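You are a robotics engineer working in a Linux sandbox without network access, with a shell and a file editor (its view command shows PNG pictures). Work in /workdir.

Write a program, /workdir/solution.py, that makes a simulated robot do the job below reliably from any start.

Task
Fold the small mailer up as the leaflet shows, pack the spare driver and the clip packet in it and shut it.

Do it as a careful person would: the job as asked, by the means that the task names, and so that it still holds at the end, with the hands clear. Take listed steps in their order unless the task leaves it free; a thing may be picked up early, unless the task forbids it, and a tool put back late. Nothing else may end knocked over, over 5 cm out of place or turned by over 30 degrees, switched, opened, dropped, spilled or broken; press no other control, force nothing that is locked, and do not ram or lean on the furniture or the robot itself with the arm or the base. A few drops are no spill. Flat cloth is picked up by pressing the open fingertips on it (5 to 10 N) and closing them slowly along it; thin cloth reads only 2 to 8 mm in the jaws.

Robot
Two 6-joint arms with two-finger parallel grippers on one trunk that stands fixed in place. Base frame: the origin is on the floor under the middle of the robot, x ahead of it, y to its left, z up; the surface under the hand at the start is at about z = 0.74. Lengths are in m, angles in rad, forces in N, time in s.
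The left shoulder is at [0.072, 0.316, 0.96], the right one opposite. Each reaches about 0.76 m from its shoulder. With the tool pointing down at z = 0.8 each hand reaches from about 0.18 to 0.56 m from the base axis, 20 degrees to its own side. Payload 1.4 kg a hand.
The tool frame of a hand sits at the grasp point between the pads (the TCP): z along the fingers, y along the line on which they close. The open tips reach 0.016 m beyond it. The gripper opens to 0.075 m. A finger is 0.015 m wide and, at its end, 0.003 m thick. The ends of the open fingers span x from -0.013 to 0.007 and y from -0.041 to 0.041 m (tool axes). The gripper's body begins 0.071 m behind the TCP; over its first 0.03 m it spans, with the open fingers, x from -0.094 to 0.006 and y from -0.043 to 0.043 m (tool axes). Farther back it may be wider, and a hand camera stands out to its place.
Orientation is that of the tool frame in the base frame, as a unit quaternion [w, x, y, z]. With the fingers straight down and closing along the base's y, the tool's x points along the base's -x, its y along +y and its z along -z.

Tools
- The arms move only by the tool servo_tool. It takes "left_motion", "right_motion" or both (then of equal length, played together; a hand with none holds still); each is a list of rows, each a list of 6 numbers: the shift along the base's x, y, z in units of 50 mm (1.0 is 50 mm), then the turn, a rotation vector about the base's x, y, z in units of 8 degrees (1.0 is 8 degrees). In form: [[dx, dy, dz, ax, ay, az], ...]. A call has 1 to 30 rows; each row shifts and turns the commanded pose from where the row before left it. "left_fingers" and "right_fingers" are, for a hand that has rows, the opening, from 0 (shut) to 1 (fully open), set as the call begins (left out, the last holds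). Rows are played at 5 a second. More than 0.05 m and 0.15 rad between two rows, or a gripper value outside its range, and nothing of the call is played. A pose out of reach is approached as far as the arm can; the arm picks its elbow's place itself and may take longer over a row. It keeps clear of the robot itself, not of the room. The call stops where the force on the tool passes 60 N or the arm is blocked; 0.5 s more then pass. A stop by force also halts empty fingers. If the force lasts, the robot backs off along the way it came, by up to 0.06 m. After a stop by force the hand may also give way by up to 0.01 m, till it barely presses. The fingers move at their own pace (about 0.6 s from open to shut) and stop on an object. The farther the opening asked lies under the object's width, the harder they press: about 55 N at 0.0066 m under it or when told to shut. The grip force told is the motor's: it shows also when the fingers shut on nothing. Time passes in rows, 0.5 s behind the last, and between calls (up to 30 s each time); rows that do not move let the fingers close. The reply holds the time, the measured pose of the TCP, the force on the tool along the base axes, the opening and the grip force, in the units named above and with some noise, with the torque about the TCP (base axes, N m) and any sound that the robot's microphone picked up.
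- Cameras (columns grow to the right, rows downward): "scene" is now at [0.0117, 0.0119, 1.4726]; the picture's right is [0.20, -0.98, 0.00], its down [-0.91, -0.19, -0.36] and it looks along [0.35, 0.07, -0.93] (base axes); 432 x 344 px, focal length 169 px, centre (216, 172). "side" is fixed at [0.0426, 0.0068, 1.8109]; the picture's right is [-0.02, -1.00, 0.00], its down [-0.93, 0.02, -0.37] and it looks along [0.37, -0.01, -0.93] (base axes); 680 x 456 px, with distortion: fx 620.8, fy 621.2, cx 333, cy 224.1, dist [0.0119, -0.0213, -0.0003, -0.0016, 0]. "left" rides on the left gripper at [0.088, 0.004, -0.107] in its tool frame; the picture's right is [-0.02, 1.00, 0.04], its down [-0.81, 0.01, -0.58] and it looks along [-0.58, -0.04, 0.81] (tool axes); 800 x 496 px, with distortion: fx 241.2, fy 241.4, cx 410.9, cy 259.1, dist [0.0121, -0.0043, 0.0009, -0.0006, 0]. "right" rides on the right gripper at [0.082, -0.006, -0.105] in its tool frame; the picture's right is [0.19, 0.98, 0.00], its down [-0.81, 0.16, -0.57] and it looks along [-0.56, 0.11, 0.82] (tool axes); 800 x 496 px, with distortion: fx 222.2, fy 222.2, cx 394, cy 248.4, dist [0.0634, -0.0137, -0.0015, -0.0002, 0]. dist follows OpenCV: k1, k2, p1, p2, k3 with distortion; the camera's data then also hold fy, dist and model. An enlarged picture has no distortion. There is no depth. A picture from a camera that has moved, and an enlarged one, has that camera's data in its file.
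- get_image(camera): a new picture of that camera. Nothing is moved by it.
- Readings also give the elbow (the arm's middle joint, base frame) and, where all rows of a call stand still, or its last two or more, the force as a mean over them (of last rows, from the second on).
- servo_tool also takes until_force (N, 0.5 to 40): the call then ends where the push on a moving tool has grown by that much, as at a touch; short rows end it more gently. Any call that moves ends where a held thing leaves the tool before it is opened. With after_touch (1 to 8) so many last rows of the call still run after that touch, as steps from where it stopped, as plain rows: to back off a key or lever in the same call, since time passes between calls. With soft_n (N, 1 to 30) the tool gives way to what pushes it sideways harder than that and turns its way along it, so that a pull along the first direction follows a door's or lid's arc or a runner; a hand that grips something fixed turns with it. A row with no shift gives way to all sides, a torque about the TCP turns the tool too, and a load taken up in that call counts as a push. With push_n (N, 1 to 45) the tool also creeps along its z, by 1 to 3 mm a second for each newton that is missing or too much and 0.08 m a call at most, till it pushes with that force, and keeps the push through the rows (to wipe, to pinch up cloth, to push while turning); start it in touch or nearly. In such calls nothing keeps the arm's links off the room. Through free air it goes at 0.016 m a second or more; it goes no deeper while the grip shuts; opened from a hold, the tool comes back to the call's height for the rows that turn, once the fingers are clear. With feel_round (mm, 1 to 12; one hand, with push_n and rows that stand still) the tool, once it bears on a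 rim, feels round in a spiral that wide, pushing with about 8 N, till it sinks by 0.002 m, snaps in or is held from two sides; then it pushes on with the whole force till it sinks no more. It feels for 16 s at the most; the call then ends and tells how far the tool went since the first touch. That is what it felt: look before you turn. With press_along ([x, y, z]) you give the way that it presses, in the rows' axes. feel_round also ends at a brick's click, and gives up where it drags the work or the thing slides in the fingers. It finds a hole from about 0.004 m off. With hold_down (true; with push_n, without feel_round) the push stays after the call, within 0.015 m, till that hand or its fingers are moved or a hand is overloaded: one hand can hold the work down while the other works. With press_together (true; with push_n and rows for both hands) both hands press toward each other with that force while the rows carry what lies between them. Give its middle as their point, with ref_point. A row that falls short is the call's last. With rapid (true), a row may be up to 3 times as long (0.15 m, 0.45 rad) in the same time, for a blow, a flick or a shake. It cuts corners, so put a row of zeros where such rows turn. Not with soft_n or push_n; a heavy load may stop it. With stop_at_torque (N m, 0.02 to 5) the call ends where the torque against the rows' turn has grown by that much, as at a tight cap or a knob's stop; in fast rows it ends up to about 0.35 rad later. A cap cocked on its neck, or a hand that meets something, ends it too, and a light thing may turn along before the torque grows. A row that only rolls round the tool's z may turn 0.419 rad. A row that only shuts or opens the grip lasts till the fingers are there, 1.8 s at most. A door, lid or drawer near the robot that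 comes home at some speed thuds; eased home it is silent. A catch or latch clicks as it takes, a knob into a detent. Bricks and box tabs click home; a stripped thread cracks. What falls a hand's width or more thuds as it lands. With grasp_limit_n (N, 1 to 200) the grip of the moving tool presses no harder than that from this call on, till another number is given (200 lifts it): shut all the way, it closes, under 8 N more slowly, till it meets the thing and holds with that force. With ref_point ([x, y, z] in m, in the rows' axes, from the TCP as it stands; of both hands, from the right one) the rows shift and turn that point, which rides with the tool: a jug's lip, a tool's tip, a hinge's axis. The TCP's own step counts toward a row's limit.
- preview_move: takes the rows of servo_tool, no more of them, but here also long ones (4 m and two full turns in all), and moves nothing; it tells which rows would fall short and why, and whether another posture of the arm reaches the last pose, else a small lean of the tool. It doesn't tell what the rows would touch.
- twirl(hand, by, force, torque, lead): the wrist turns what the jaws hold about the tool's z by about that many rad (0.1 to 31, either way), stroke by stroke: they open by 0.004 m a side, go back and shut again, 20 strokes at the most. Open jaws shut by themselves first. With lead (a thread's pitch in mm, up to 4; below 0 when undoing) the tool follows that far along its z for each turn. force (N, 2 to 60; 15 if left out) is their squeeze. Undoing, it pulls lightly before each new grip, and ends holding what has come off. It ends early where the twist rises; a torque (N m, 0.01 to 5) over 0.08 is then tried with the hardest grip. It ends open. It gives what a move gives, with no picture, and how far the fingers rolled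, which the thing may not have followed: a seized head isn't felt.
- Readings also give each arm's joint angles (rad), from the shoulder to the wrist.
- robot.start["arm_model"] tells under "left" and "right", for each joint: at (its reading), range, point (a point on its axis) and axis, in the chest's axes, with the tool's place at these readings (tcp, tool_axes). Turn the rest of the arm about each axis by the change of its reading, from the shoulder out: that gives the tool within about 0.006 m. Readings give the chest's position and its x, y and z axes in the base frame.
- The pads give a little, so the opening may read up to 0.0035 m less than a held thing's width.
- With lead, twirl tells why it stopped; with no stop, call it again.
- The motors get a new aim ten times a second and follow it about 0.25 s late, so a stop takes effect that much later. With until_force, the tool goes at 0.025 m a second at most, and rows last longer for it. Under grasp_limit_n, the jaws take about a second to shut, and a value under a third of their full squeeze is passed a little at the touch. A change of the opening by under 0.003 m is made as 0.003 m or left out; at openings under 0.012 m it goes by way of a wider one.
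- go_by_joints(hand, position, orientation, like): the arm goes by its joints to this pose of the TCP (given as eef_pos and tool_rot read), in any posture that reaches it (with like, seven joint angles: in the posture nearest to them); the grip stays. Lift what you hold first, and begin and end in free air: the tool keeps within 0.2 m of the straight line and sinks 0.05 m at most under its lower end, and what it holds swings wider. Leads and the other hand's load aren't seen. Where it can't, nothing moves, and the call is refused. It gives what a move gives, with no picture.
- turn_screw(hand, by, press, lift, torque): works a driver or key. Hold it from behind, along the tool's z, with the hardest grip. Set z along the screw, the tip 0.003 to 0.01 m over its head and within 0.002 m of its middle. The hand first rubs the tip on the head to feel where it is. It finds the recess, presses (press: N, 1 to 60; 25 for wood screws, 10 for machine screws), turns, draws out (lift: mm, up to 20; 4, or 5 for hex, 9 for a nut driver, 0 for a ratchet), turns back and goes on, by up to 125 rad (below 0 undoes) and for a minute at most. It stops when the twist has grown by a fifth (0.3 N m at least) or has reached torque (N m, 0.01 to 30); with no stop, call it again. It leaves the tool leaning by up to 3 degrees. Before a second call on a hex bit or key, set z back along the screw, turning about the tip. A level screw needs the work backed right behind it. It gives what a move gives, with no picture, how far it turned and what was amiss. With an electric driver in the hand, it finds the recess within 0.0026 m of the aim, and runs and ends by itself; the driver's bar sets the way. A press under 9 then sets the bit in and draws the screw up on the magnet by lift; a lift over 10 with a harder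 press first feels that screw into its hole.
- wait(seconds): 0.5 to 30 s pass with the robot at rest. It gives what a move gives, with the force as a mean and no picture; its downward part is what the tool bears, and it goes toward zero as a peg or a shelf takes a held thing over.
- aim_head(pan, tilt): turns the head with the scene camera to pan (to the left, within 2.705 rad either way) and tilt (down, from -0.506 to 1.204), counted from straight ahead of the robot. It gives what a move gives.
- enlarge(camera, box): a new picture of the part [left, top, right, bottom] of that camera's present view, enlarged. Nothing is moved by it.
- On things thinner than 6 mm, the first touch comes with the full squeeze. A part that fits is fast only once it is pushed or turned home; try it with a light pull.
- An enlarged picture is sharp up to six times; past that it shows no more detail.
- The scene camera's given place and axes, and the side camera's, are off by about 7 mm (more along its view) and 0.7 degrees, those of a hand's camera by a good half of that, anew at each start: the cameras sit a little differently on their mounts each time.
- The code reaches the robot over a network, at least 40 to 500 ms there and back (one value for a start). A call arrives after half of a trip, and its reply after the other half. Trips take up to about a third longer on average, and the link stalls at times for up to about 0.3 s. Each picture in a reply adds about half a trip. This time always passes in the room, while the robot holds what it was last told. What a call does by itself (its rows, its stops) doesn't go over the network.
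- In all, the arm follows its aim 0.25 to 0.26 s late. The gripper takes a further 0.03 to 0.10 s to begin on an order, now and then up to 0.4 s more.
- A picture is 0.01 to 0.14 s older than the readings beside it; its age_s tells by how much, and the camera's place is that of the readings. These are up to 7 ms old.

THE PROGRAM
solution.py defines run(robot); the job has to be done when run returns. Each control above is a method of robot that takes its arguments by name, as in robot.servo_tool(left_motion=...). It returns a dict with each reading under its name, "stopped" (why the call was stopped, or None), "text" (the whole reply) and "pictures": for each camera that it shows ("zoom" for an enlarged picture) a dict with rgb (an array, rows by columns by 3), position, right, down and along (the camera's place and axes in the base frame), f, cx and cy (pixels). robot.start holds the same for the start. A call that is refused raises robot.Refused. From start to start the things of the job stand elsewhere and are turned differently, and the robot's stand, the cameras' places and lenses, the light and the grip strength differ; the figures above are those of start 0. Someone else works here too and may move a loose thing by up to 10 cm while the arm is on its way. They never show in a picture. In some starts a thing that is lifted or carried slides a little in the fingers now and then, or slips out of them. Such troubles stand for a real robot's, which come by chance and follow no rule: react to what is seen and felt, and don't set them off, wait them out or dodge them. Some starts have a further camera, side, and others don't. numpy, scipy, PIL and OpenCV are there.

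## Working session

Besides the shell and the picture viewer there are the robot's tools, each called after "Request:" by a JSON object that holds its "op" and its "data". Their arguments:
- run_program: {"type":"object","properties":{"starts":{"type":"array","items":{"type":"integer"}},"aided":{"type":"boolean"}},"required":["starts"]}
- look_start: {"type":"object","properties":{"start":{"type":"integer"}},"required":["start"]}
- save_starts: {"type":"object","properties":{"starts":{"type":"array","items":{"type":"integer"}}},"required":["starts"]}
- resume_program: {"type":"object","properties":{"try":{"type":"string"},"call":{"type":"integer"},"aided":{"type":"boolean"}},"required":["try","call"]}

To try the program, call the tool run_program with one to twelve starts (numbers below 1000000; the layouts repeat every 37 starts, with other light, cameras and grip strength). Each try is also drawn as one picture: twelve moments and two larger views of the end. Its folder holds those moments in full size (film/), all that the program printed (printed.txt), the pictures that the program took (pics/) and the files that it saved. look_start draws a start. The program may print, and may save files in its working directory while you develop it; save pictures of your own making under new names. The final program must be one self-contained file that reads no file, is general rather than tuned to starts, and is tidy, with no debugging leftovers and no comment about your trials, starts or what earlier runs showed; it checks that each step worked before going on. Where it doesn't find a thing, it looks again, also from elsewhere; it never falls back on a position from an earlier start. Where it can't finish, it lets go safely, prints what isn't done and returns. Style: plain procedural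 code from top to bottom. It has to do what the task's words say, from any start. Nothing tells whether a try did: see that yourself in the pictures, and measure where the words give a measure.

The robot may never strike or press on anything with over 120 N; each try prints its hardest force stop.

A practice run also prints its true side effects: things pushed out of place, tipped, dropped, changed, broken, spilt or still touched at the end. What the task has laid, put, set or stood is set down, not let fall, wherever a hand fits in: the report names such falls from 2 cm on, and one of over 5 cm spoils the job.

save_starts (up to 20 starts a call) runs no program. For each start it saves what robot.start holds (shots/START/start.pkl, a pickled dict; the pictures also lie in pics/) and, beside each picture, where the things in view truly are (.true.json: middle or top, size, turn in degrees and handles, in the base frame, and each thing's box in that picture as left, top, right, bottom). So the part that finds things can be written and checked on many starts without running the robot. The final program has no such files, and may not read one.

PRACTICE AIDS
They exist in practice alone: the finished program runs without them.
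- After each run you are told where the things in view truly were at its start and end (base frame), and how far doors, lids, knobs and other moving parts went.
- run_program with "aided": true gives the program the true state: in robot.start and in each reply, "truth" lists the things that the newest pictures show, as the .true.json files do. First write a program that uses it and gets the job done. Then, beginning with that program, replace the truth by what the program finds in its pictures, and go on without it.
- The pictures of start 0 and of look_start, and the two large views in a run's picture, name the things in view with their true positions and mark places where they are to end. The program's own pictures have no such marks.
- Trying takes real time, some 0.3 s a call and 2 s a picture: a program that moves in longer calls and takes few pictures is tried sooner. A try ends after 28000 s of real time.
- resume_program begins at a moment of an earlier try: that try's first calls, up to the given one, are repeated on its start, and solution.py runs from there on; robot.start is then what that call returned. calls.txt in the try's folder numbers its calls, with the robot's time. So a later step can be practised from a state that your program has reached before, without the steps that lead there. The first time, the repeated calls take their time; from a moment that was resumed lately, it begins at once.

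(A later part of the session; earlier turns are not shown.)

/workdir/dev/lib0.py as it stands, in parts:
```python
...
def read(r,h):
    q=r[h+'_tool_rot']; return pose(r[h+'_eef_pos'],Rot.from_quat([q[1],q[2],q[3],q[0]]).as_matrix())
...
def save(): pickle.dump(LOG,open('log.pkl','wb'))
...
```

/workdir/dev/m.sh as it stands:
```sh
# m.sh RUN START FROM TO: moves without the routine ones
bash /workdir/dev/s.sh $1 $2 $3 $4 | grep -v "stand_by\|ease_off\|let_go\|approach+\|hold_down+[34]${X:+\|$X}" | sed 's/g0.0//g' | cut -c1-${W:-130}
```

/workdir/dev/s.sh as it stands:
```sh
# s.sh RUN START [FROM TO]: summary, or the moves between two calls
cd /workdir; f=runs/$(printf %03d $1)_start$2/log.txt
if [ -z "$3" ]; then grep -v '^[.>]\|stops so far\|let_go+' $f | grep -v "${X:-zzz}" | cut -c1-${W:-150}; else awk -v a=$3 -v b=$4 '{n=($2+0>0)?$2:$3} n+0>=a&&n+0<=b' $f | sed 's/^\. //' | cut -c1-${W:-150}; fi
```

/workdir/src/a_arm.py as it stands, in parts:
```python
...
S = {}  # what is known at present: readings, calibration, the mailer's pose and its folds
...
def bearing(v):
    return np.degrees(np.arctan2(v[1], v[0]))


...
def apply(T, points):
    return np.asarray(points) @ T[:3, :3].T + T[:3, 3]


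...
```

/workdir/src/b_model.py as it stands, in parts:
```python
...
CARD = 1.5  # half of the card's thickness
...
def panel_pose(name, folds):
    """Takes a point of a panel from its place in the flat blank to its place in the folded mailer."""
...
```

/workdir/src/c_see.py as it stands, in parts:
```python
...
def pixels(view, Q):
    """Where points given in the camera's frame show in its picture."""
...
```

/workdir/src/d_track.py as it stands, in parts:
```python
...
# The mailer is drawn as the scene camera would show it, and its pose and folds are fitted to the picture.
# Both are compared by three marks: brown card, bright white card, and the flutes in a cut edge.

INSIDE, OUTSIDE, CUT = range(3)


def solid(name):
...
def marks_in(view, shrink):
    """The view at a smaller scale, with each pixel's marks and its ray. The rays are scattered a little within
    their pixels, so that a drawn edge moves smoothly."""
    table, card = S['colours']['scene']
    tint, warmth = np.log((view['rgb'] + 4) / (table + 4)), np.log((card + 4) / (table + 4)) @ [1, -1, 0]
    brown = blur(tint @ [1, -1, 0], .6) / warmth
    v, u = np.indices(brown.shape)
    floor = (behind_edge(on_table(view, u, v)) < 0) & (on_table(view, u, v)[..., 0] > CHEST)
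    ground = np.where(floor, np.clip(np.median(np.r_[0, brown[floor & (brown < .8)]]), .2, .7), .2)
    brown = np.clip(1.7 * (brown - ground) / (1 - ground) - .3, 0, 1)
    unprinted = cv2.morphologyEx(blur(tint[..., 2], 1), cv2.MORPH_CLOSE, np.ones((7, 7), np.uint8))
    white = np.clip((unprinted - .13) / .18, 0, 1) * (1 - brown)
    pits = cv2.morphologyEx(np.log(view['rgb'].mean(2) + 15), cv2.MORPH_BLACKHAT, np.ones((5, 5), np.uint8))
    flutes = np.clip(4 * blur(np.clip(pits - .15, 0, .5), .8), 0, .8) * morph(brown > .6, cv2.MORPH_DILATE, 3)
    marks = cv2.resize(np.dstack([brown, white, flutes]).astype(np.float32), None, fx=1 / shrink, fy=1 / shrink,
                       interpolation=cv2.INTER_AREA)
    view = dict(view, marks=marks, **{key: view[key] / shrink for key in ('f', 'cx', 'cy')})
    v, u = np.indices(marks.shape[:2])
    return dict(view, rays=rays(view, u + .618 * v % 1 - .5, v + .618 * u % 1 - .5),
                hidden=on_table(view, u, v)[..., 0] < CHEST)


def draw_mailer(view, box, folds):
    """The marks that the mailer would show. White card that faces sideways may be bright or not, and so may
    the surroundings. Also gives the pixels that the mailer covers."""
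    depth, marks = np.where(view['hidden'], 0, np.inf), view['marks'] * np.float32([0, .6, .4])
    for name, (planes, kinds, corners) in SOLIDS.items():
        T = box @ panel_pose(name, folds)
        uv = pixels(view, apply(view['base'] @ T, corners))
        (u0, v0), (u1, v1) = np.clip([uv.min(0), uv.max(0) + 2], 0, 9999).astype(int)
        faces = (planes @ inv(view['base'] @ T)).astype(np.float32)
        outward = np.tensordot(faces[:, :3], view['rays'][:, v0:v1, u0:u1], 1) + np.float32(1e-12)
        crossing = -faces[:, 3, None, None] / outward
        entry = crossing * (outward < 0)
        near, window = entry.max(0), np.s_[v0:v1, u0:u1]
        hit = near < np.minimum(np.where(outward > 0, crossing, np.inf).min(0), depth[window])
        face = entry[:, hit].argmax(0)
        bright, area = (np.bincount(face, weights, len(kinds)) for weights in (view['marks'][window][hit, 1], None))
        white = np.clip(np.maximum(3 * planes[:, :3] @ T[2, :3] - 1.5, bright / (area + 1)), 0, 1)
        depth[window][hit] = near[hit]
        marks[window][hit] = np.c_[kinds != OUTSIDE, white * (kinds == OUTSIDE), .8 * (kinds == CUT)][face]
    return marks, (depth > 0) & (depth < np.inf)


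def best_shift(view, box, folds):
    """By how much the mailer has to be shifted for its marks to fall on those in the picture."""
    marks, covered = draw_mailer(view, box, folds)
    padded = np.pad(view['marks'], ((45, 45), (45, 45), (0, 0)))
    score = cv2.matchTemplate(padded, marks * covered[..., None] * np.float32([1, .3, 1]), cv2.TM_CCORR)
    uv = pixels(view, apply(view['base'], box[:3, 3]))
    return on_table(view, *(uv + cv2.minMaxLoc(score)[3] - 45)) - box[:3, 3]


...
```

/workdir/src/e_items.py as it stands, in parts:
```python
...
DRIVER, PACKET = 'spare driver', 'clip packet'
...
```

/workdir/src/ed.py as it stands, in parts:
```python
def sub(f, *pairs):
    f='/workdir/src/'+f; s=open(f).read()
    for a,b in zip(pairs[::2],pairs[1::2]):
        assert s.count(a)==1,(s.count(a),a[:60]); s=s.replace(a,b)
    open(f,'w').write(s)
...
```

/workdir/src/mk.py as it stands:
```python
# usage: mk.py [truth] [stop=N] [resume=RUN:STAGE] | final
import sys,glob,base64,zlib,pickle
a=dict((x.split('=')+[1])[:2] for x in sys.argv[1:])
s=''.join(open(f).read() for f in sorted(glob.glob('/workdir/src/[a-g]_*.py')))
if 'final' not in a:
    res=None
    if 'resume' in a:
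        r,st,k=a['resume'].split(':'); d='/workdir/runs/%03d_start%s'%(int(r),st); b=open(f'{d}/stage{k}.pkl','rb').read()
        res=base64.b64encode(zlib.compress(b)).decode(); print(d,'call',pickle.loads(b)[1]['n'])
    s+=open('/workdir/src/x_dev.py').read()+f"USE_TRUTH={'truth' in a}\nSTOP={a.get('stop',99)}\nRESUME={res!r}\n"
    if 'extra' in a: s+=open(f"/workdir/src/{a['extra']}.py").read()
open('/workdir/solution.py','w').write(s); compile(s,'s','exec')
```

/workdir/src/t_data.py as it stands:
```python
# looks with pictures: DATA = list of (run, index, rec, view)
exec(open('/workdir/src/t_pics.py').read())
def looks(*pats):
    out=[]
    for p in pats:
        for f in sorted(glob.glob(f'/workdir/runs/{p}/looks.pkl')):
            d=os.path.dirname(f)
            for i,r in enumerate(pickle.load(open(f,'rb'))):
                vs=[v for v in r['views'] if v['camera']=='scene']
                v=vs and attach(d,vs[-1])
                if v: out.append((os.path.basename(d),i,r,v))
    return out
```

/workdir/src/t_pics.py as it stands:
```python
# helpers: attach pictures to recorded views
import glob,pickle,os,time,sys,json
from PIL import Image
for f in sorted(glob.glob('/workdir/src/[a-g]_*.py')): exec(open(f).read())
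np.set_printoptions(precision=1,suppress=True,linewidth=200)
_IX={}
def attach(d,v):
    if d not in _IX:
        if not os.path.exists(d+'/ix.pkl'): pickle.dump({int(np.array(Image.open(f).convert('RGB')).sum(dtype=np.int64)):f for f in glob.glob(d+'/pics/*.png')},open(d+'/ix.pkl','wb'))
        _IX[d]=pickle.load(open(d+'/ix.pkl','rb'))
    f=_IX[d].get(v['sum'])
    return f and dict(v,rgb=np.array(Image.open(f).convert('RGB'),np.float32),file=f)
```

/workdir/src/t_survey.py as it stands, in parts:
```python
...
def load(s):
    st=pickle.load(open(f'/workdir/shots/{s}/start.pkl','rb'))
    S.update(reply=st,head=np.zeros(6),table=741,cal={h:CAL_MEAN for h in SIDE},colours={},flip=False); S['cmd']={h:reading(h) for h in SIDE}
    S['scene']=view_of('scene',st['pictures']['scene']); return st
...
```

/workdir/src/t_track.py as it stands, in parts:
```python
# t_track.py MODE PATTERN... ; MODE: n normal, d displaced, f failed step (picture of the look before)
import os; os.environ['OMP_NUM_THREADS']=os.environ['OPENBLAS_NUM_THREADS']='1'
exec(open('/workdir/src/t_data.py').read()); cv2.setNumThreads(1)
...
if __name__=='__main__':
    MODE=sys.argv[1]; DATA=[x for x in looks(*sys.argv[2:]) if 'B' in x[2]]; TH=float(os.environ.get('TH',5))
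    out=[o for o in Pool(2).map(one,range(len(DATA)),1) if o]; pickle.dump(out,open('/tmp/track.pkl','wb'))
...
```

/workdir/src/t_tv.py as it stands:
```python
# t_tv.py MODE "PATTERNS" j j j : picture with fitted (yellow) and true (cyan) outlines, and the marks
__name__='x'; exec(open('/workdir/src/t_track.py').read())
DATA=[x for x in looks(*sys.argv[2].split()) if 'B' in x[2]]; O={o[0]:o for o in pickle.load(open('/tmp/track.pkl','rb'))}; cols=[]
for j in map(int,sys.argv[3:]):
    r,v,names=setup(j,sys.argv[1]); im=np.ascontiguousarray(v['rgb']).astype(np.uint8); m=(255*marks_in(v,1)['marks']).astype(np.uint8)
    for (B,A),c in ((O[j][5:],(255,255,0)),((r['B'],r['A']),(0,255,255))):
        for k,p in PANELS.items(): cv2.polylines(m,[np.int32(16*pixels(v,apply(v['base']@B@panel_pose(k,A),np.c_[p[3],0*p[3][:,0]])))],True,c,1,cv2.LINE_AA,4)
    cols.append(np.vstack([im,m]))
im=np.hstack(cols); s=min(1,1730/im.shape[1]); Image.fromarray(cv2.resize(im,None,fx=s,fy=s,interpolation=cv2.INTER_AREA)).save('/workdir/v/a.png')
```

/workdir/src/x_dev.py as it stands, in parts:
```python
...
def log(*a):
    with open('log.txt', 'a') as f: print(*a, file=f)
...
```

View /workdir/v/a.png

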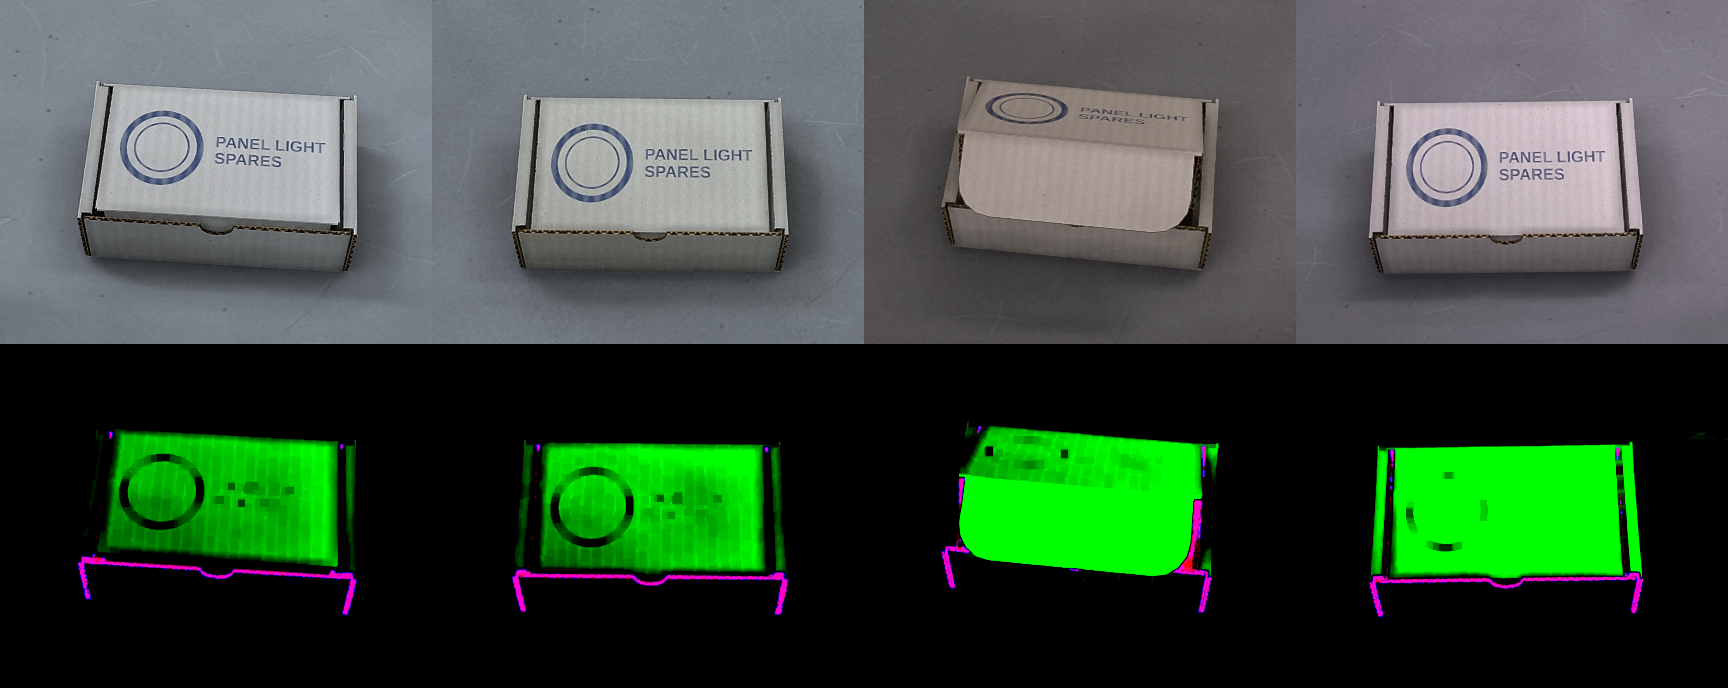

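```bash
cd /workdir; bash dev/m.sh 88 69 542 568 | cut -c1-150
```

```text
545 hold_down+5 r(88 -1 58)e(3 -1 -2)F(-2 2 18) box(-0 -2 0 0)
547 tuck_in+18 l(-15 -19 161)e(-0 2 3)F(0 1 1)g74.9 box(-0 -2 0 0)
548 tuck_in+20 l(-16 -21 150)e(-1 0 0)F(1 2 2)g74.9 box(-0 -2 0 0)
549 tuck_in+20 l(-16 -25 134)e(-1 3 1)F(2 3 3)g74.9 box(-0 -2 0 0) lid=29 tuck=89
550 tuck_in+20 l(-17 -29 116)e(-2 -0 -1)F(1 0 3)g74.9 box(-0 -2 0 0) Lwing=87 lid=37 tuck=104
551 tuck_in+20 l(-17 -20 110)e(-2 7 5)F(-4 -7 2)g74.9 box(-0 -2 0 0) back=89 tuck=124
552 tuck_in+23 l(-16 -20 108)e(-1 7 4)F(1 1 2)g65.0 box(0 2 -2 0) lid=40 tuck=120
553 tuck_in+23 l(-17 -17 107)e(-2 10 3)F(0 -1 2)g55.5 box(1 4 -4 0)
554 tuck_in+23 l(-17 -16 107)e(-2 10 3)F(-0 -1 2)g45.2 box(1 6 -5 0) tuck=116
555 tuck_in+23 l(-17 -15 107)e(-2 12 3)F(1 -1 2)g38.4 box(2 8 -6 0)
! TEXT 556 tuck_in+24 stopped in row 8 (left hand): the held thing left the tool; the commanded pose is now the measured one
557 tuck_in+24 l(-18 -1 98)e(-3 14 17)F(-1 -0 6)g33.8 box(1 10 -7 0) lid=59 tuck=106
558 tuck_in+28 l(-18 -0 98)e(-3 15 17)F(-2 -1 7)g34.2 box(1 10 -7 0)
559 tuck_in+28 l(-17 -0 99)e(-2 15 17)F(-3 -2 10)g34.2 box(1 10 -7 0)
560 tuck_in+28 l(-17 0 99)e(-2 15 18)F(-3 -2 11)g34.2 box(1 10 -7 0)
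561 tuck_in+30 l(-17 1 97)e(-2 17 18)F(-3 -1 8)g39.5 box(1 10 -7 0) front=89 tuck=102
562 tuck_in+30 l(-17 -10 78)e(-2 6 -1)F(-0 0 1)g50.5 box(2 10 -7 0) Lwing=89 lid=75 tuck=70
563 tuck_in+30 l(-17 -10 74)e(-2 6 -4)F(0 2 1)g74.9 box(1 10 -7 0) lid=78
564 tuck_in+31 l(-16 -12 65)e(-1 7 7)F(-1 -1 14)g74.9 box(1 10 -7 0) lid=86 front=91 tuck=45
566 tuck_in+33 l(-17 -20 155)e(-2 -1 -7)F(-1 -1 -1)g74.9 box(1 9 -7 0) back=91 lid=52 tuck=55
```

```bash
cd /workdir && sed -n '/^def at(/,$p' src/a_arm.py; grep -n -E "^(LID_GRIP|WING_PINCH|RIDGE_HOLD|TUCK_)" src/*.py
```

```text
def at(p, camera, lean_x=0, lean_y=0, finger=0, force=(0, 0, 0)):
    """Waypoint with a fingertip at p. The hand's camera is on the side with the given bearing, the
    wrist leans toward x and y, and finger tells how far along the tool's y that fingertip is."""
    T = frame(p, -lean_y, lean_x) @ frame(rz=camera) @ frame(rx=180) @ pose([0, -finger, -TIP])
    return np.c_[T, [*force, 0], [*p, 1]]


def loaded(way, force, point=None):
    """The same waypoint with another force."""
    return np.c_[way[:, :4], [*force, 0], way[:, 5] if point is None else [*point, 1]]


def pressed(way, force):
    return loaded(way, [0, 0, -force])


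def raised(way, height):
    return pose([0, 0, height]) @ pressed(way, 0)


def drawn(way, distance):
    """The waypoint drawn back along the fingers."""
    return pose(-distance * way[:3, 2]) @ pressed(way, 0)


def mirrored(way):
    return np.diag([-1., 1, 1, 1]) @ way @ np.diag([1., -1, 1, 1, 1, 1])


def within_limits(h, T, point):
    """The joint angles for T, or, where the joints don't allow it, for T turned a little about the point."""
    def misses(q):
        change = chain(h, q)[0] @ inv(T)
        return np.r_[apply(change, point) - point, 20 * rotvec(change[:3, :3])]

    if margin(h, T) > 0:
        return joints(h, T)
    fit = least_squares(misses, np.clip(joints(h, T), *(LIMITS + [.01, -.01]).T), bounds=LIMITS.T, max_nfev=20)
    if norm(fit.fun) > 5:
        raise InterruptedError('a pose is out of reach')
    return fit.x


def command(h, way):
    """The pose to command so that the soft arm comes to the waypoint and exerts its force."""
    T = goal = way[:, :4]
    for _ in range(3):
        q, torques = posture(h, T)
        T = chain(h, q)[0] @ inv(true_pose(h, q, torques, S['cal'][h])) @ goal
    point = apply(T @ inv(goal), way[:3, 5])
    q = within_limits(h, T, point)
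    T, P, axes = chain(h, q)
    ahead = np.cross(axes, point - P) @ way[:3, 4] / 1000 * (1 / STIFFNESS + FLEX)
    lead = norm(chain(h, q + ahead)[0][:3, 3] - T[:3, 3])
    return chain(h, np.clip(q + ahead * LEAD / max(lead, LEAD), *LIMITS.T))[0]


def call(name, **args):
    reply = getattr(S['robot'], name)(**args)
    if 'left_eef_pos' in reply:
        S['reply'] = reply
    S['clicks'] += reply['text'].count('click')
    return reply


def play(goals, step, turn_step, still, args):
    """Send the rows that lead each hand through its commanded poses. Returns why it ended early, or ''."""
    rows = {h: [] for h in goals}
    for i in range(max(map(len, goals.values()))):
        shifts = {}
        for h, poses in goals.items():
            start, end = S['cmd'][h], poses[min(i, len(poses) - 1)]
            shifts[h] = np.r_[end[:3, 3] - start[:3, 3], np.degrees(rotvec(end[:3, :3] @ start[:3, :3].T))]
            S['cmd'][h] = end
        n = 1 + int(max(max(norm(d[:3]) / step, norm(d[3:]) / turn_step) for d in shifts.values()))
        for h, d in shifts.items():
            rows[h] += [(d / n / [50, 50, 50, 8, 8, 8]).tolist()] * n
    rows = {h + '_motion': own + [[0] * 6] * still for h, own in rows.items()}
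    for first in range(0, max(map(len, rows.values())), 30):
        reply = call('servo_tool', **{key: own[first:first + 30] for key, own in rows.items()}, **args)
        if reply['stopped'] or 'out of reach' in reply['text']:
            S['cmd'].update({h: reading(h) for h in (SIDE if reply['stopped'] else goals)})
            return reply['stopped'] or 'a pose is out of reach'
    return ''


def go(paths, jaws=None, grip=None, step=30, turn_step=7, still=0):
    """Move the hands through waypoints in the base frame. jaws holds openings, grip limits their force."""
    args = {h + '_fingers': min(gap / 75, 1) for h, gap in (jaws or {}).items()}
    if grip:
        args['grasp_limit_n'] = grip
    goals = {h: [command(h, way) for way in np.reshape(path, (-1, 4, 6))] for h, path in paths.items()}
    ends = {h: [goals[h][-1] if h in goals else S['cmd'][h]] for h in SIDE}
    for _ in range(3):
        why = play(goals, step, turn_step, still, args)
        if 'left the tool' not in why:
            break
        goals = ends  # card that gives way in the jaws also ends a call, and both hands slacken
    if why:
        raise InterruptedError(why)


def who(role):
    return OTHER[role] if S['flip'] else role


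def placed(path):
    """Waypoints given in the mailer's frame, in the base frame."""
    return S['box'] @ (mirrored(np.array(path)) if S['flip'] else np.array(path))


def act(role, path, jaws=None, other=None, **args):
    """Move one hand, and with other the second one too, through waypoints in the mailer's frame."""
    h = who(role)
    paths = {h: placed(path)} if other is None else {h: placed(path), OTHER[h]: placed(other)}
    go(paths, None if jaws is None else {h: jaws}, **args)


def act_both(path, jaws=None, **args):
    """Move the two hands as mirror images of each other."""
    go({who(L): placed(path), who(R): placed(mirrored(np.array(path)))},
       None if jaws is None else {L: jaws, R: jaws}, **args)


def fingertip(role, finger=0):
    """Where a fingertip is now, in the mailer's frame."""
    return apply(inv(S['box']) @ hand_pose(who(role)), [0, -finger if S['flip'] else finger, TIP])


def shortfall(h, way):
    """By how much the fingertip has stayed short of a waypoint."""
    return way[:3, 5] - apply(hand_pose(h) @ inv(way[:, :4]), way[:3, 5])


def gap(h):
    return 1000 * S['reply'][h + '_finger_gap']


def wait(seconds):
    call('wait', seconds=seconds)


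def close_jaws(h, way, grip):
    """Shut the jaws with a limited force, and wait until they have stopped."""
    for _ in range(6):
        before = gap(h)
        go({h: way}, {h: 0}, grip=grip, still=3)
        if before - gap(h) < 1:
            return


def trim(h):
    """In free air the readings show what is being commanded; keep the own count in line with them."""
    error = inv(S['cmd'][h]) @ reading(h)
    if norm(error[:3, 3]) > 12 or norm(rotvec(error[:3, :3])) > .04:
        S['trims'][h] = 0
    S['trims'][h] = min(S['trims'][h] + 1, 8)
    S['cmd'][h] = S['cmd'][h] @ twist(np.r_[error[:3, 3], rotvec(error[:3, :3])] / S['trims'][h])


def swing_to(h, way):
    """Waypoints along a straight line to way, turning the wrist the way round that its joints allow."""
    start = hand_pose(h)
    q0, q1 = joints(h, start), joints(h, way)
    path = []
    for t in (1 / 3, 2 / 3):
        swung = chain(h, q0 * (1 - t) + q1 * t)[0]
        straight = pose(start[:3, 3] * (1 - t) + way[:3, 3] * t, swung[:3, :3])
        path.append((straight if margin(h, straight) > .05 else swung) @ inv(way[:, :4]) @ way)
    return path + [way]


def approach(role, way, jaws):
    """Bring a hand through free air to a waypoint in the mailer's frame."""
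    h = who(role)
    go({h: swing_to(h, placed(way))}, {h: jaws}, step=40)


def hold_down(role, way, force, run_up=110):
    """Set a fingertip on the card and keep pressing."""
    approach(role, drawn(way, run_up), jaws=0)
    act(role, drawn(way, 7))
    act(role, [way, pressed(way, 3)], step=6)
    act(role, [pressed(way, force * k / 3) for k in (1, 2, 3)], step=15)


def ease_off(role, way, force):
    """End what hold_down began and draw the hand back. The jaws part, lest card be caught between them."""
    act(role, [pressed(way, f) for f in (force * 2 / 3, force / 3, 3)], jaws=6, step=20)
    act(role, [pressed(way, -3), raised(drawn(way, 30), 10)], step=12)
    act(role, raised(drawn(way, 90), 10))


def stand_by(place=(330, 340, 170), camera=125):
    """Bring both hands, open, to their own sides, with their cameras toward the middle."""
    x, y, z = place
    go({h: swing_to(h, at([x, s * y, S['table'] + z], s * camera)) for h, s in SIDE.items()},
       {L: 75, R: 75}, grip=200, step=40, still=1)
    for h in SIDE:
        trim(h)


def let_go():
    """Take the force off both hands, open them, draw them back, lift them over the lid and swing them aside."""
    jaws = {h: gap(h) + 25 if gap(h) > 1 else 6 for h in SIDE}
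    for (back, lift, swing), h in product(((0, 0, 0), (80, 0, 0), (0, 1, 0), (0, 1, 1)), SIDE):
        q = joints(h, hand_pose(h) @ pose([0, 0, -back]))
        q[1] -= lift * np.clip((S['table'] + 300 - hand_pose(h)[2, 3]) / 450, 0, .6)
        q[0] -= swing * SIDE[h] * min(SIDE[h] * q[0], 0)
        T = chain(h, np.clip(q, *LIMITS.T))[0]
        try:
            go({h: np.c_[T, np.zeros(4), T[:, 3]]}, {h: jaws[h]}, grip=200, step=15 + 20 * swing, still=2)
        except (InterruptedError, S['robot'].Refused):
            continue
        if swing:
            trim(h)
src/f_folds.py:309:LID_GRIP = mirrored(at([-52, 51.5, 105], 0, -55, 0))
src/f_folds.py:310:WING_PINCH = at([-47, 50, 105], 0, -55, 0)
src/f_folds.py:311:RIDGE_HOLD = at([85, 0, 60], 255, 17, -8)
src/f_folds.py:312:TUCK_ANGLES = (10, 45, 90, 135, 170)
src/f_folds.py:313:TUCK_POSTURES = (290, -70, -20), (290, -55, -12), (280, -40, -20), (270, -30, -45), (260, -25, -55)
```

```bash
cd /workdir && cat > /tmp/v.py <<'E'
exec(open('/workdir/src/t_data.py').read())
for s in (3,13,69,37,38,41,42,44,49,64):
    st,d=pickle.load(open(f'/workdir/runs/088_start{s}/stage12.pkl','rb')); B=d['B']; o=[]
    for n in (DRIVER,PACKET):
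        t=d['things'][n]; o+=[np.round(apply(inv(B),1000*np.array(t['centre']))),round((t['yaw']-bearing(B[:,0])+90)%180-90),t['tilt'],np.round(1000*np.array(t['size']))]
    print(s,*o,{k:round(d['A'][k]) for k in('lid','tuck','left wing','right wing','back','front')}, np.round(B[:2,3]))
E
python3 /tmp/v.py; for s in 13 37 49; do n=$(grep -m1 "tuck_in+18" runs/088_start$s/log.txt | cut -d' ' -f2); echo "[$s]"; bash dev/m.sh 88 $s $((n+3)) $((n+12)) | cut -c5-120; done
```

```text
3 [-6. 15. 10.] 0 0 [99. 38. 17.] [ 2. 14. 26.] 0 0 [68. 44. 16.] {'lid': 24, 'tuck': 69, 'left wing': 84, 'right wing': 90, 'back': 90, 'front': 90} [423.  -2.]
13 [ 4. 18. 10.] -2 0 [94. 36. 17.] [-3. 15. 28.] 0 0 [70. 45. 17.] {'lid': 24, 'tuck': 68, 'left wing': 84, 'right wing': 90, 'back': 90, 'front': 90} [422.  -3.]
69 [ 3. 15. 11.] 0 0 [93. 36. 19.] [ 1. 13. 29.] 0 0 [65. 42. 17.] {'lid': 24, 'tuck': 67, 'left wing': 84, 'right wing': 92, 'back': 90, 'front': 90} [424.   4.]
37 [-2. 19. 10.] -1 0 [90. 35. 17.] [ 2. 13. 28.] 0 0 [65. 42. 17.] {'lid': 24, 'tuck': 70, 'left wing': 86, 'right wing': 87, 'back': 90, 'front': 90} [416.   6.]
38 [ 1. 16. 11.] -1 0 [89. 34. 19.] [-3. 11. 28.] 0 0 [69. 44. 16.] {'lid': 24, 'tuck': 69, 'left wing': 84, 'right wing': 91, 'back': 90, 'front': 90} [414.   1.]
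41 [-8. 16. 11.] 2 0 [96. 37. 19.] [ 4. 14. 29.] 0 0 [67. 43. 17.] {'lid': 25, 'tuck': 70, 'left wing': 84, 'right wing': 93, 'back': 91, 'front': 90} [417.  -1.]
42 [ 5. 15. 11.] -1 0 [98. 37. 19.] [-2. 13. 29.] 1 0 [72. 46. 16.] {'lid': 25, 'tuck': 70, 'left wing': 86, 'right wing': 92, 'back': 90, 'front': 90} [415.  -0.]
44 [ 3. 18. 11.] -1 0 [101.  39.  18.] [ 1. 15. 28.] 1 0 [70. 45. 17.] {'lid': 24, 'tuck': 67, 'left wing': 84, 'right wing': 93, 'back': 90, 'front': 90} [446.   0.]
49 [ 5. 13. 11.] 0 0 [92. 35. 19.] [-5. 15. 29.] -1 0 [66. 42. 16.] {'lid': 24, 'tuck': 69, 'left wing': 84, 'right wing': 92, 'back': 91, 'front': 90} [438.  -1.]
64 [ 6. 17. 10.] 0 0 [93. 35. 17.] [ 0. 13. 26.] 1 0 [73. 47. 16.] {'lid': 24, 'tuck': 68, 'left wing': 85, 'right wing': 93, 'back': 90, 'front': 90} [413.   4.]
[13]
tuck_in+20 l(-18 -31 116)e(-3 -1 -1)F(-1 -1 3)g75.0 Lwing=87 tuck=101 lid=36
tuck_in+20 l(-19 -19 110)e(-4 8 5)F(-1 -1 3)g75.0 tuck=125
tuck_in+23 l(-17 -20 107)e(-2 7 3)F(-1 -1 2)g65.0 lid=38
tuck_in+23 l(-16 -19 107)e(-1 8 2)F(-0 -0 2)g55.2
tuck_in+23 l(-16 -18 107)e(-1 9 2)F(1 -1 2)g45.2 lid=36
tuck_in+23 l(-16 -18 107)e(-1 9 3)F(-0 -1 2)g38.4
tuck_in+24 l(-16 -5 94)e(-1 10 12)F(-2 -2 4)g34.2 tuck=121 lid=58
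tuck_in+28 l(-15 -9 88)e(-0 6 7)F(0 -0 4)g34.2 Lwing=88 tuck=117 lid=64
tuck_in+28 l(-15 -13 80)e(-0 2 -1)F(-0 -0 4)g34.4 tuck=113 lid=70
tuck_in+30 l(-16 -13 78)e(-1 3 -0)F(-1 -1 1)g39.6 tuck=103
[37]
tuck_in+20 l(-18 -25 118)e(-3 4 1)F(3 2 2)g74.8 tuck=107 lid=34
tuck_in+20 l(-18 -17 111)e(-3 9 7)F(-1 -0 3)g74.8 tuck=125 back=90 lid=36
tuck_in+23 l(-17 -18 108)e(-2 8 4)F(-1 -0 3)g64.8 box(0 2 -2 0) tuck=121 lid=40 Lwing=87
tuck_in+23 l(-17 -19 105)e(-2 8 1)F(-0 -1 2)g54.8 box(1 4 -3 0) tuck=119 lid=42
tuck_in+23 l(-18 -18 106)e(-3 8 1)F(-0 -0 2)g45.1 box(1 6 -4 0) tuck=116
tuck_in+23 l(-18 -19 105)e(-3 8 1)F(-1 -1 2)g38.1 box(1 6 -4 0)
XT 584 tuck_in+24 stopped in row 9 (left hand): the held thing left the tool; the commanded pose is now the measured
tuck_in+24 l(-14 -1 92)e(1 14 11)F(-2 1 4)g34.0 box(5 13 -3 0) tuck=105 Rwing=89 lid=63
tuck_in+28 l(-14 -6 85)e(1 9 4)F(-1 1 2)g33.8 box(5 10 -3 0) lid=69
tuck_in+28 l(-19 -18 73)e(-4 -2 -8)F(1 1 2)g33.8 box(0 3 -2 0) tuck=99 lid=79 Lwing=89
[49]
tuck_in+20 l(-17 -28 116)e(-2 1 -1)F(1 0 2)g74.9 lid=36 tuck=105 Lwing=87
tuck_in+20 l(-18 -21 109)e(-3 5 5)F(-1 0 3)g74.9 lid=38 tuck=122
tuck_in+23 l(-18 -23 106)e(-3 4 2)F(-1 -1 2)g65.3 lid=41 tuck=124
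tuck_in+23 l(-18 -22 107)e(-3 4 2)F(-1 -1 3)g55.2
tuck_in+23 l(-17 -21 106)e(-2 5 2)F(-0 -1 2)g45.6
tuck_in+23 l(-17 -21 107)e(-2 6 2)F(1 1 2)g38.6
tuck_in+24 l(-19 -9 90)e(-4 6 9)F(-1 -2 6)g34.3 lid=64 tuck=114
tuck_in+28 l(-18 -10 88)e(-3 5 7)F(-0 -1 6)g34.3 lid=65
tuck_in+28 l(-18 -13 81)e(-3 2 0)F(0 -1 2)g34.3 lid=71 tuck=108 Lwing=88
tuck_in+30 l(-17 -13 81)e(-2 3 3)F(-2 -1 2)g39.6 tuck=103
```

```bash
cd /workdir && cat > /tmp/v.py <<'E'
exec(open('/workdir/src/t_data.py').read())
ims=[]
for d in sorted(glob.glob('/workdir/runs/08[78]_start*')):
    rs=[r for r in pickle.load(open(d+'/looks.pkl','rb')) if r['step']=='tuck_in']
    if not rs: continue
    r=rs[0]; S.update(r['S']); v=attach(d,r['views'][0])
    x,y=np.meshgrid(np.arange(-80,80,.5),np.arange(105,215,.5)); P=np.dstack([x,y,-CARD+0*x]).reshape(-1,3)
    uv=pixels(v,apply(v['base']@r['B']@panel_pose('lid',r['A']),P)).reshape(*x.shape,2)
    im=cv2.remap(np.float32(v['rgb']),np.float32(uv[...,0]-.5),np.float32(uv[...,1]-.5),cv2.INTER_LINEAR)
    b=np.log((im[...,2]+4)/(im[...,0]+4)); b-=np.median(b); m=(b>.2)&(x<-8)&(x>-72)
    A=np.c_[2*x[m],2*y[m],np.ones(m.sum())]; c=np.linalg.lstsq(A,x[m]**2+y[m]**2,rcond=None)[0]; rr=np.hypot(x[m]-c[0],y[m]-c[1])
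    print(d[-11:],c[:2],np.percentile(rr,[15,50,90]),'%.2f'%b[m].mean(),round(r['A']['lid'])); ims.append(np.uint8(im))
ims+= [0*ims[0]]*(15-len(ims))
Image.fromarray(np.vstack([np.hstack(ims[i:i+5]) for i in (0,5,10)])).resize((1000,412)).save('v/a.png')
E
python3 /tmp/v.py; sed -n '/^def sample/,/^def /p' src/c_see.py; n=$(grep -m1 "> .* square_wing" runs/088_start3/log.txt | cut -d' ' -f2); bash dev/m.sh 88 3 $n $((n+26)) | grep square_wing | cut -c1-120
```

```text
087_start17 [-39.8 159.7] [24.9 26.4 28.2] 0.35 91
/087_start2 [-40.1 159.2] [24.8 26.4 28.3] 0.37 91
087_start23 [-39.8 159.1] [24.6 26.3 28.2] 0.35 92
087_start36 [-40.1 159.4] [24.6 26.3 28.3] 0.39 91
088_start13 [-39.3 159.4] [24.5 26.3 28.3] 0.40 91
/088_start3 [-39.8 159.5] [24.4 26.3 28.3] 0.38 85
088_start37 [-39.8 159.1] [24.9 26.4 28.2] 0.34 92
088_start38 [-39.1 159.4] [24.9 26.4 28.2] 0.37 91
088_start41 [-39.7 159.5] [25.  26.4 28.1] 0.36 91
088_start42 [-39.4 159.5] [24.3 26.2 28.3] 0.41 91
088_start44 [-39.7 160.3] [24.7 26.3 28.3] 0.37 91
088_start49 [-40.1 160.1] [24.6 26.3 28.3] 0.36 91
088_start64 [-39.3 158.8] [24.7 26.4 28.3] 0.36 91
088_start69 [-38.8 159.2] [24.6 25.9 27.2] 0.30 52
def sample(image, uv):
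    return map_coordinates(image, [uv[..., 1], uv[..., 0]], order=1, mode='nearest')


def blur(image, sigma):
> 555 square_wing flip 
561 square_wing+8 r(52 -6 82)e(2 -2 -2)F(0 -1 1)
562 square_wing+9 r(71 -8 80)e(0 -4 -4)F(-2 -0 -0) Rwing=86
563 square_wing+10 r(80 -79 127)e(-1 -1 -0)F(-0 1 -2)
= 568 square_wing moved(2 0 0) tuck=59/69 Ltop=81/90 Linner=98/89 Lwing=87/103 Rtop=81/91 Rinner=98/88 Rwing=86
> 568 square_wing  
574 square_wing+8 l(-51 -4 86)e(-1 0 2)F(-3 -2 2)
575 square_wing+9 l(-70 -4 83)e(1 0 -1)F(1 1 -1) Lwing=83
576 square_wing+10 l(-81 -76 127)e(-0 3 1)F(-0 1 -2)
= 581 square_wing moved(-2 0 0) tuck=58/69 Ltop=81/90 Linner=98/89 Rtop=81/91 Rinner=98/88
```

View /workdir/v/a.png

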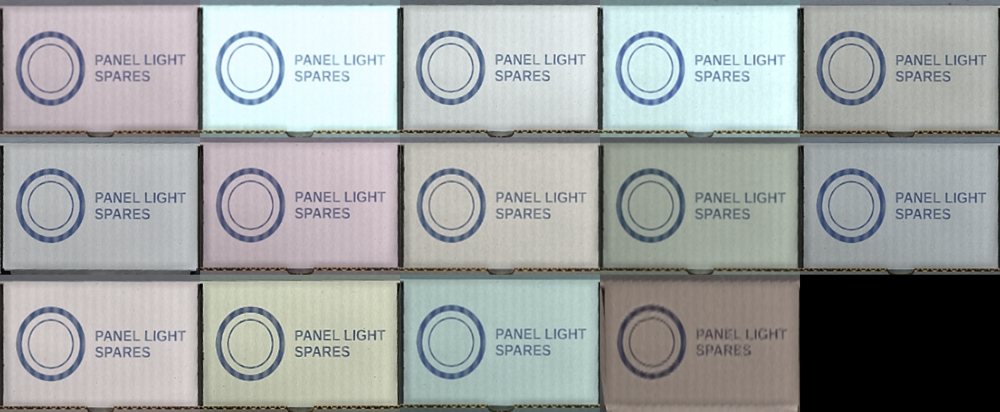

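```bash
cd /workdir && cp -r src /tmp/src_before89 && cat > /tmp/e.py <<'E'
exec(open('/workdir/src/ed.py').read())
sub('d_track.py',
"# Both are compared by three marks: brown card, bright white card, and the flutes in a cut edge.\n\nINSIDE, OUTSIDE, CUT = range(3)\n",
"# Both are compared by four marks: brown card, bright white card, the flutes in a cut edge, and blue ink.\n\nINSIDE, OUTSIDE, CUT = range(3)\nRING, RING_RADIUS = (-39.7, 159.4, -CARD), 26.4  # printed on the lid\n",
"    marks = cv2.resize(np.dstack([brown, white, flutes])","    ink = np.clip(16 * (tint @ [-1, 0, 1] - .08), 0, 2)\n    marks = cv2.resize(np.dstack([brown, white, flutes, ink])",
"np.float32([0, .6, .4])","np.float32([0, .6, .4, .7])",
"""        white = np.clip(np.maximum(3 * planes[:, :3] @ T[2, :3] - 1.5, bright / (area + 1)), 0, 1)
        depth[window][hit] = near[hit]
        marks[window][hit] = np.c_[kinds != OUTSIDE, white * (kinds == OUTSIDE), .8 * (kinds == CUT)][face]
""","""        white = np.maximum(np.clip(3 * planes[:, :3] @ T[2, :3] - 1.5, 0, WF), bright / (area + 1))
        depth[window][hit] = near[hit]
        marks[window][hit, :3] = np.c_[kinds != OUTSIDE, white * (kinds == OUTSIDE), .8 * (kinds == CUT)][face]
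        if name == 'lid':
            spots = np.moveaxis(view['rays'][:, v0:v1, u0:u1] * near, 0, -1) - apply(view['base'] @ T, RING)
            marks[window][hit & (entry[1] == near) & (abs(norm(spots, axis=2) - RING_RADIUS) < 2.3), 3] = 2
""",
"np.float32([1, .3, 1])","np.float32([1, .3, 1, .3])",
"INSIDE, OUTSIDE, CUT = range(3)\n","INSIDE, OUTSIDE, CUT = range(3)\nimport os; WF=float(os.environ.get('WF',.5))\n")
E
python3 /tmp/e.py; cat src/t_pics.py | head -5; sed -i "s/DATA=\[x for x in looks(\*sys.argv\[2:\]) if 'B' in x\[2\]\]/DATA=[x for x in looks(*sys.argv[2:]) if 'B' in x[2] and re.search(os.environ.get('ST',''),x[2]['step'])]/; s/^import os;/import os,re;/" src/t_track.py; sed -i "s/if 'B' in x\[2\]\]; O=/if 'B' in x[2] and re.search(os.environ.get('ST',''),x[2]['step'])]; O=/" src/t_tv.py; sed -i "s/v=vs and attach(d,vs\[-1\])/v=vs and norm(r['S']['box'][:2,3])<680 and attach(d,vs[0])/" src/t_data.py; sed -i "s/m=(255\*marks_in(v,1)\['marks'\])/m=marks_in(v,1)['marks']; m=(255*np.clip(m[...,:3]+m[...,3:]*[.5,.5,.5],0,1))/" src/t_tv.py; python3 src/mk.py; ST='tuck|wing' TH=8 python3 src/t_track.py n '088_*' '087_*' | cut -c1-120
```

```text
# helpers: attach pictures to recorded views
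import glob,pickle,os,time,sys,json
from PIL import Image
for f in sorted(glob.glob('/workdir/src/[a-g]_*.py')): exec(open(f).read())
np.set_printoptions(precision=1,suppress=True,linewidth=200)
3 088_start13 square_wing [ 0.1  0.8 -0. ] 0.05 Lwing=95/103
12 088_start3 square_wing [-0.1  1.1 -0.2] 0.07 tuck=60/69 Lwing=92/103
13 088_start3 square_wing [-0.   1.2 -0.2] 0.07 tuck=59/69
14 088_start3 tuck_in [-0.3  0.6 -0.1] 0.03 tuck=86/94
32 088_start41 tuck_in [-0.2  0.1 -0.2] 0.05 Lwing=80/89
34 088_start41 tuck_in [-0.2 -0.5 -0. ] 0.04 tuck=60/88
39 088_start42 square_wing [ 0.3  1.  -0.1] 0.06 Lwing=95/103
70 088_start69 tuck_in [ 0.9  0.1 -0.1] 0.03 tuck=64/55
107 rms [0.4 0.9 0.2] mis [1.2 4.5 5.9 7.3] t 4.3
```

```bash
cd /workdir && python3 - <<'E'
import pickle,numpy as np
O=pickle.load(open('/tmp/track.pkl','rb'))
print([f"{o[2]['lid'][0]:.1f}/{o[2]['lid'][1]:.1f}" for o in O if o[2]['lid'][1]>40])
E
(ST='tuck|wing' TH=11 python3 src/t_track.py d '088_*' | cut -c1-120; ST='tuck|wing' TH=11 python3 src/t_track.py f '088_*' | cut -c1-120)
```

```text
['91.9/91.3', '91.9/91.4', '90.7/91.4', '91.2/91.4', '84.8/85.1', '90.8/91.5', '90.5/91.3', '91.2/91.4', '92.0/91.4', '88.6/91.4', '91.9/91.4', '90.6/91.3', '90.9/91.4', '90.7/91.4', '91.1/91.4', '91.9/91.4', '92.0/91.3', '92.0/91.3', '51.3/52.2', '52.1/52.9', '51.9/52.7', '52.0/52.5', '91.3/91.4', '92.0/91.4', '86.8/91.5', '92.0/91.3']
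35 088_start41 tuck_in [-0.1 -0.2 -0. ] 0.04 tuck=60/88
72 rms [0.3 0.8 0.1] mis [1.2 4.6 6.3 7.3] t 4.4
1 088_start13 fold_tuck [-106.5   34.6  -88.8] 0.20 front=89/-0 back=91/0 lid=-40/-0 Louter=90/0 Router=90/-0
10 088_start3 fold_tuck [-108.8   46.3  -96.5] 0.21 front=89/-0 back=91/0 lid=-42/-0 Louter=90/0 Router=90/0
12 088_start3 square_wing [ 0.   1.1 -0.1] 0.07 Lwing=91/104
16 088_start37 fold_tuck [106.9  38.7  94. ] 0.20 front=89/-0 back=91/0 lid=-50/-0 tuck=-32/19 Louter=90/0 Router=90/0
22 088_start38 fold_tuck [-109.3   53.7 -103.3] 0.21 front=89/-0 back=91/0 lid=-42/-0 Louter=90/0 Router=90/0
28 088_start41 fold_tuck [-122.3   12.6  -78. ] 0.19 front=89/-0 back=91/0 lid=-47/-0 Louter=90/0 Router=90/-0
35 088_start41 tuck_in [-0.2 -0.5 -0. ] 0.04 tuck=60/88
37 088_start42 fold_tuck [-107.1   36.2  -92.3] 0.20 front=89/-0 back=91/0 lid=-47/-0 Louter=90/0 Router=90/0
46 088_start44 fold_tuck [-119.6   54.5 -111.9] 0.20 front=89/-0 back=91/0 lid=-32/-0 tuck=-25/17 Louter=90/-0 Router=90
52 088_start49 fold_tuck [113.1  50.2 103.5] 0.21 front=89/-0 back=91/0 lid=-41/-0 tuck=6/19 Louter=90/0 Router=90/-0
58 088_start64 fold_tuck [-102.    41.9  -90.6] 0.20 front=89/-0 back=91/0 lid=-44/-0 tuck=49/18 Louter=90/0 Router=90/0
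64 088_start69 fold_tuck [-106.4   44.6  -95.1] 0.21 front=89/-0 back=91/-0 lid=-51/-0 tuck=30/18 Louter=90/0 Router=90/
62 rms [0.4 1.  0.2] mis [ 3.7  5.5 20.2 21. ] t 4.4
```

```bash
cd /workdir && export ST='tuck_in'; TH=2 python3 src/t_track.py n 087_start23 088_start41 | cut -c1-150; python3 src/t_tv.py n "087_start23 088_start41" 0 1 4
```

```text
0 087_start23 tuck_in [-0.2  1.7 -0.1] 0.02 back=94/91 lid=87/92
1 088_start41 tuck_in [-0.2  0.1 -0.2] 0.05 Lwing=80/89 Rwing=89/93
2 088_start41 tuck_in [-0.  -0.  -0.1] 0.04 Rwing=90/93
3 088_start41 tuck_in [-0.2 -0.5 -0. ] 0.04 lid=89/91 tuck=60/88 Rwing=90/93
5 rms [0.3 0.5 0.2] mis [2.6 4.5 4.9 5. ] t 5.5
```

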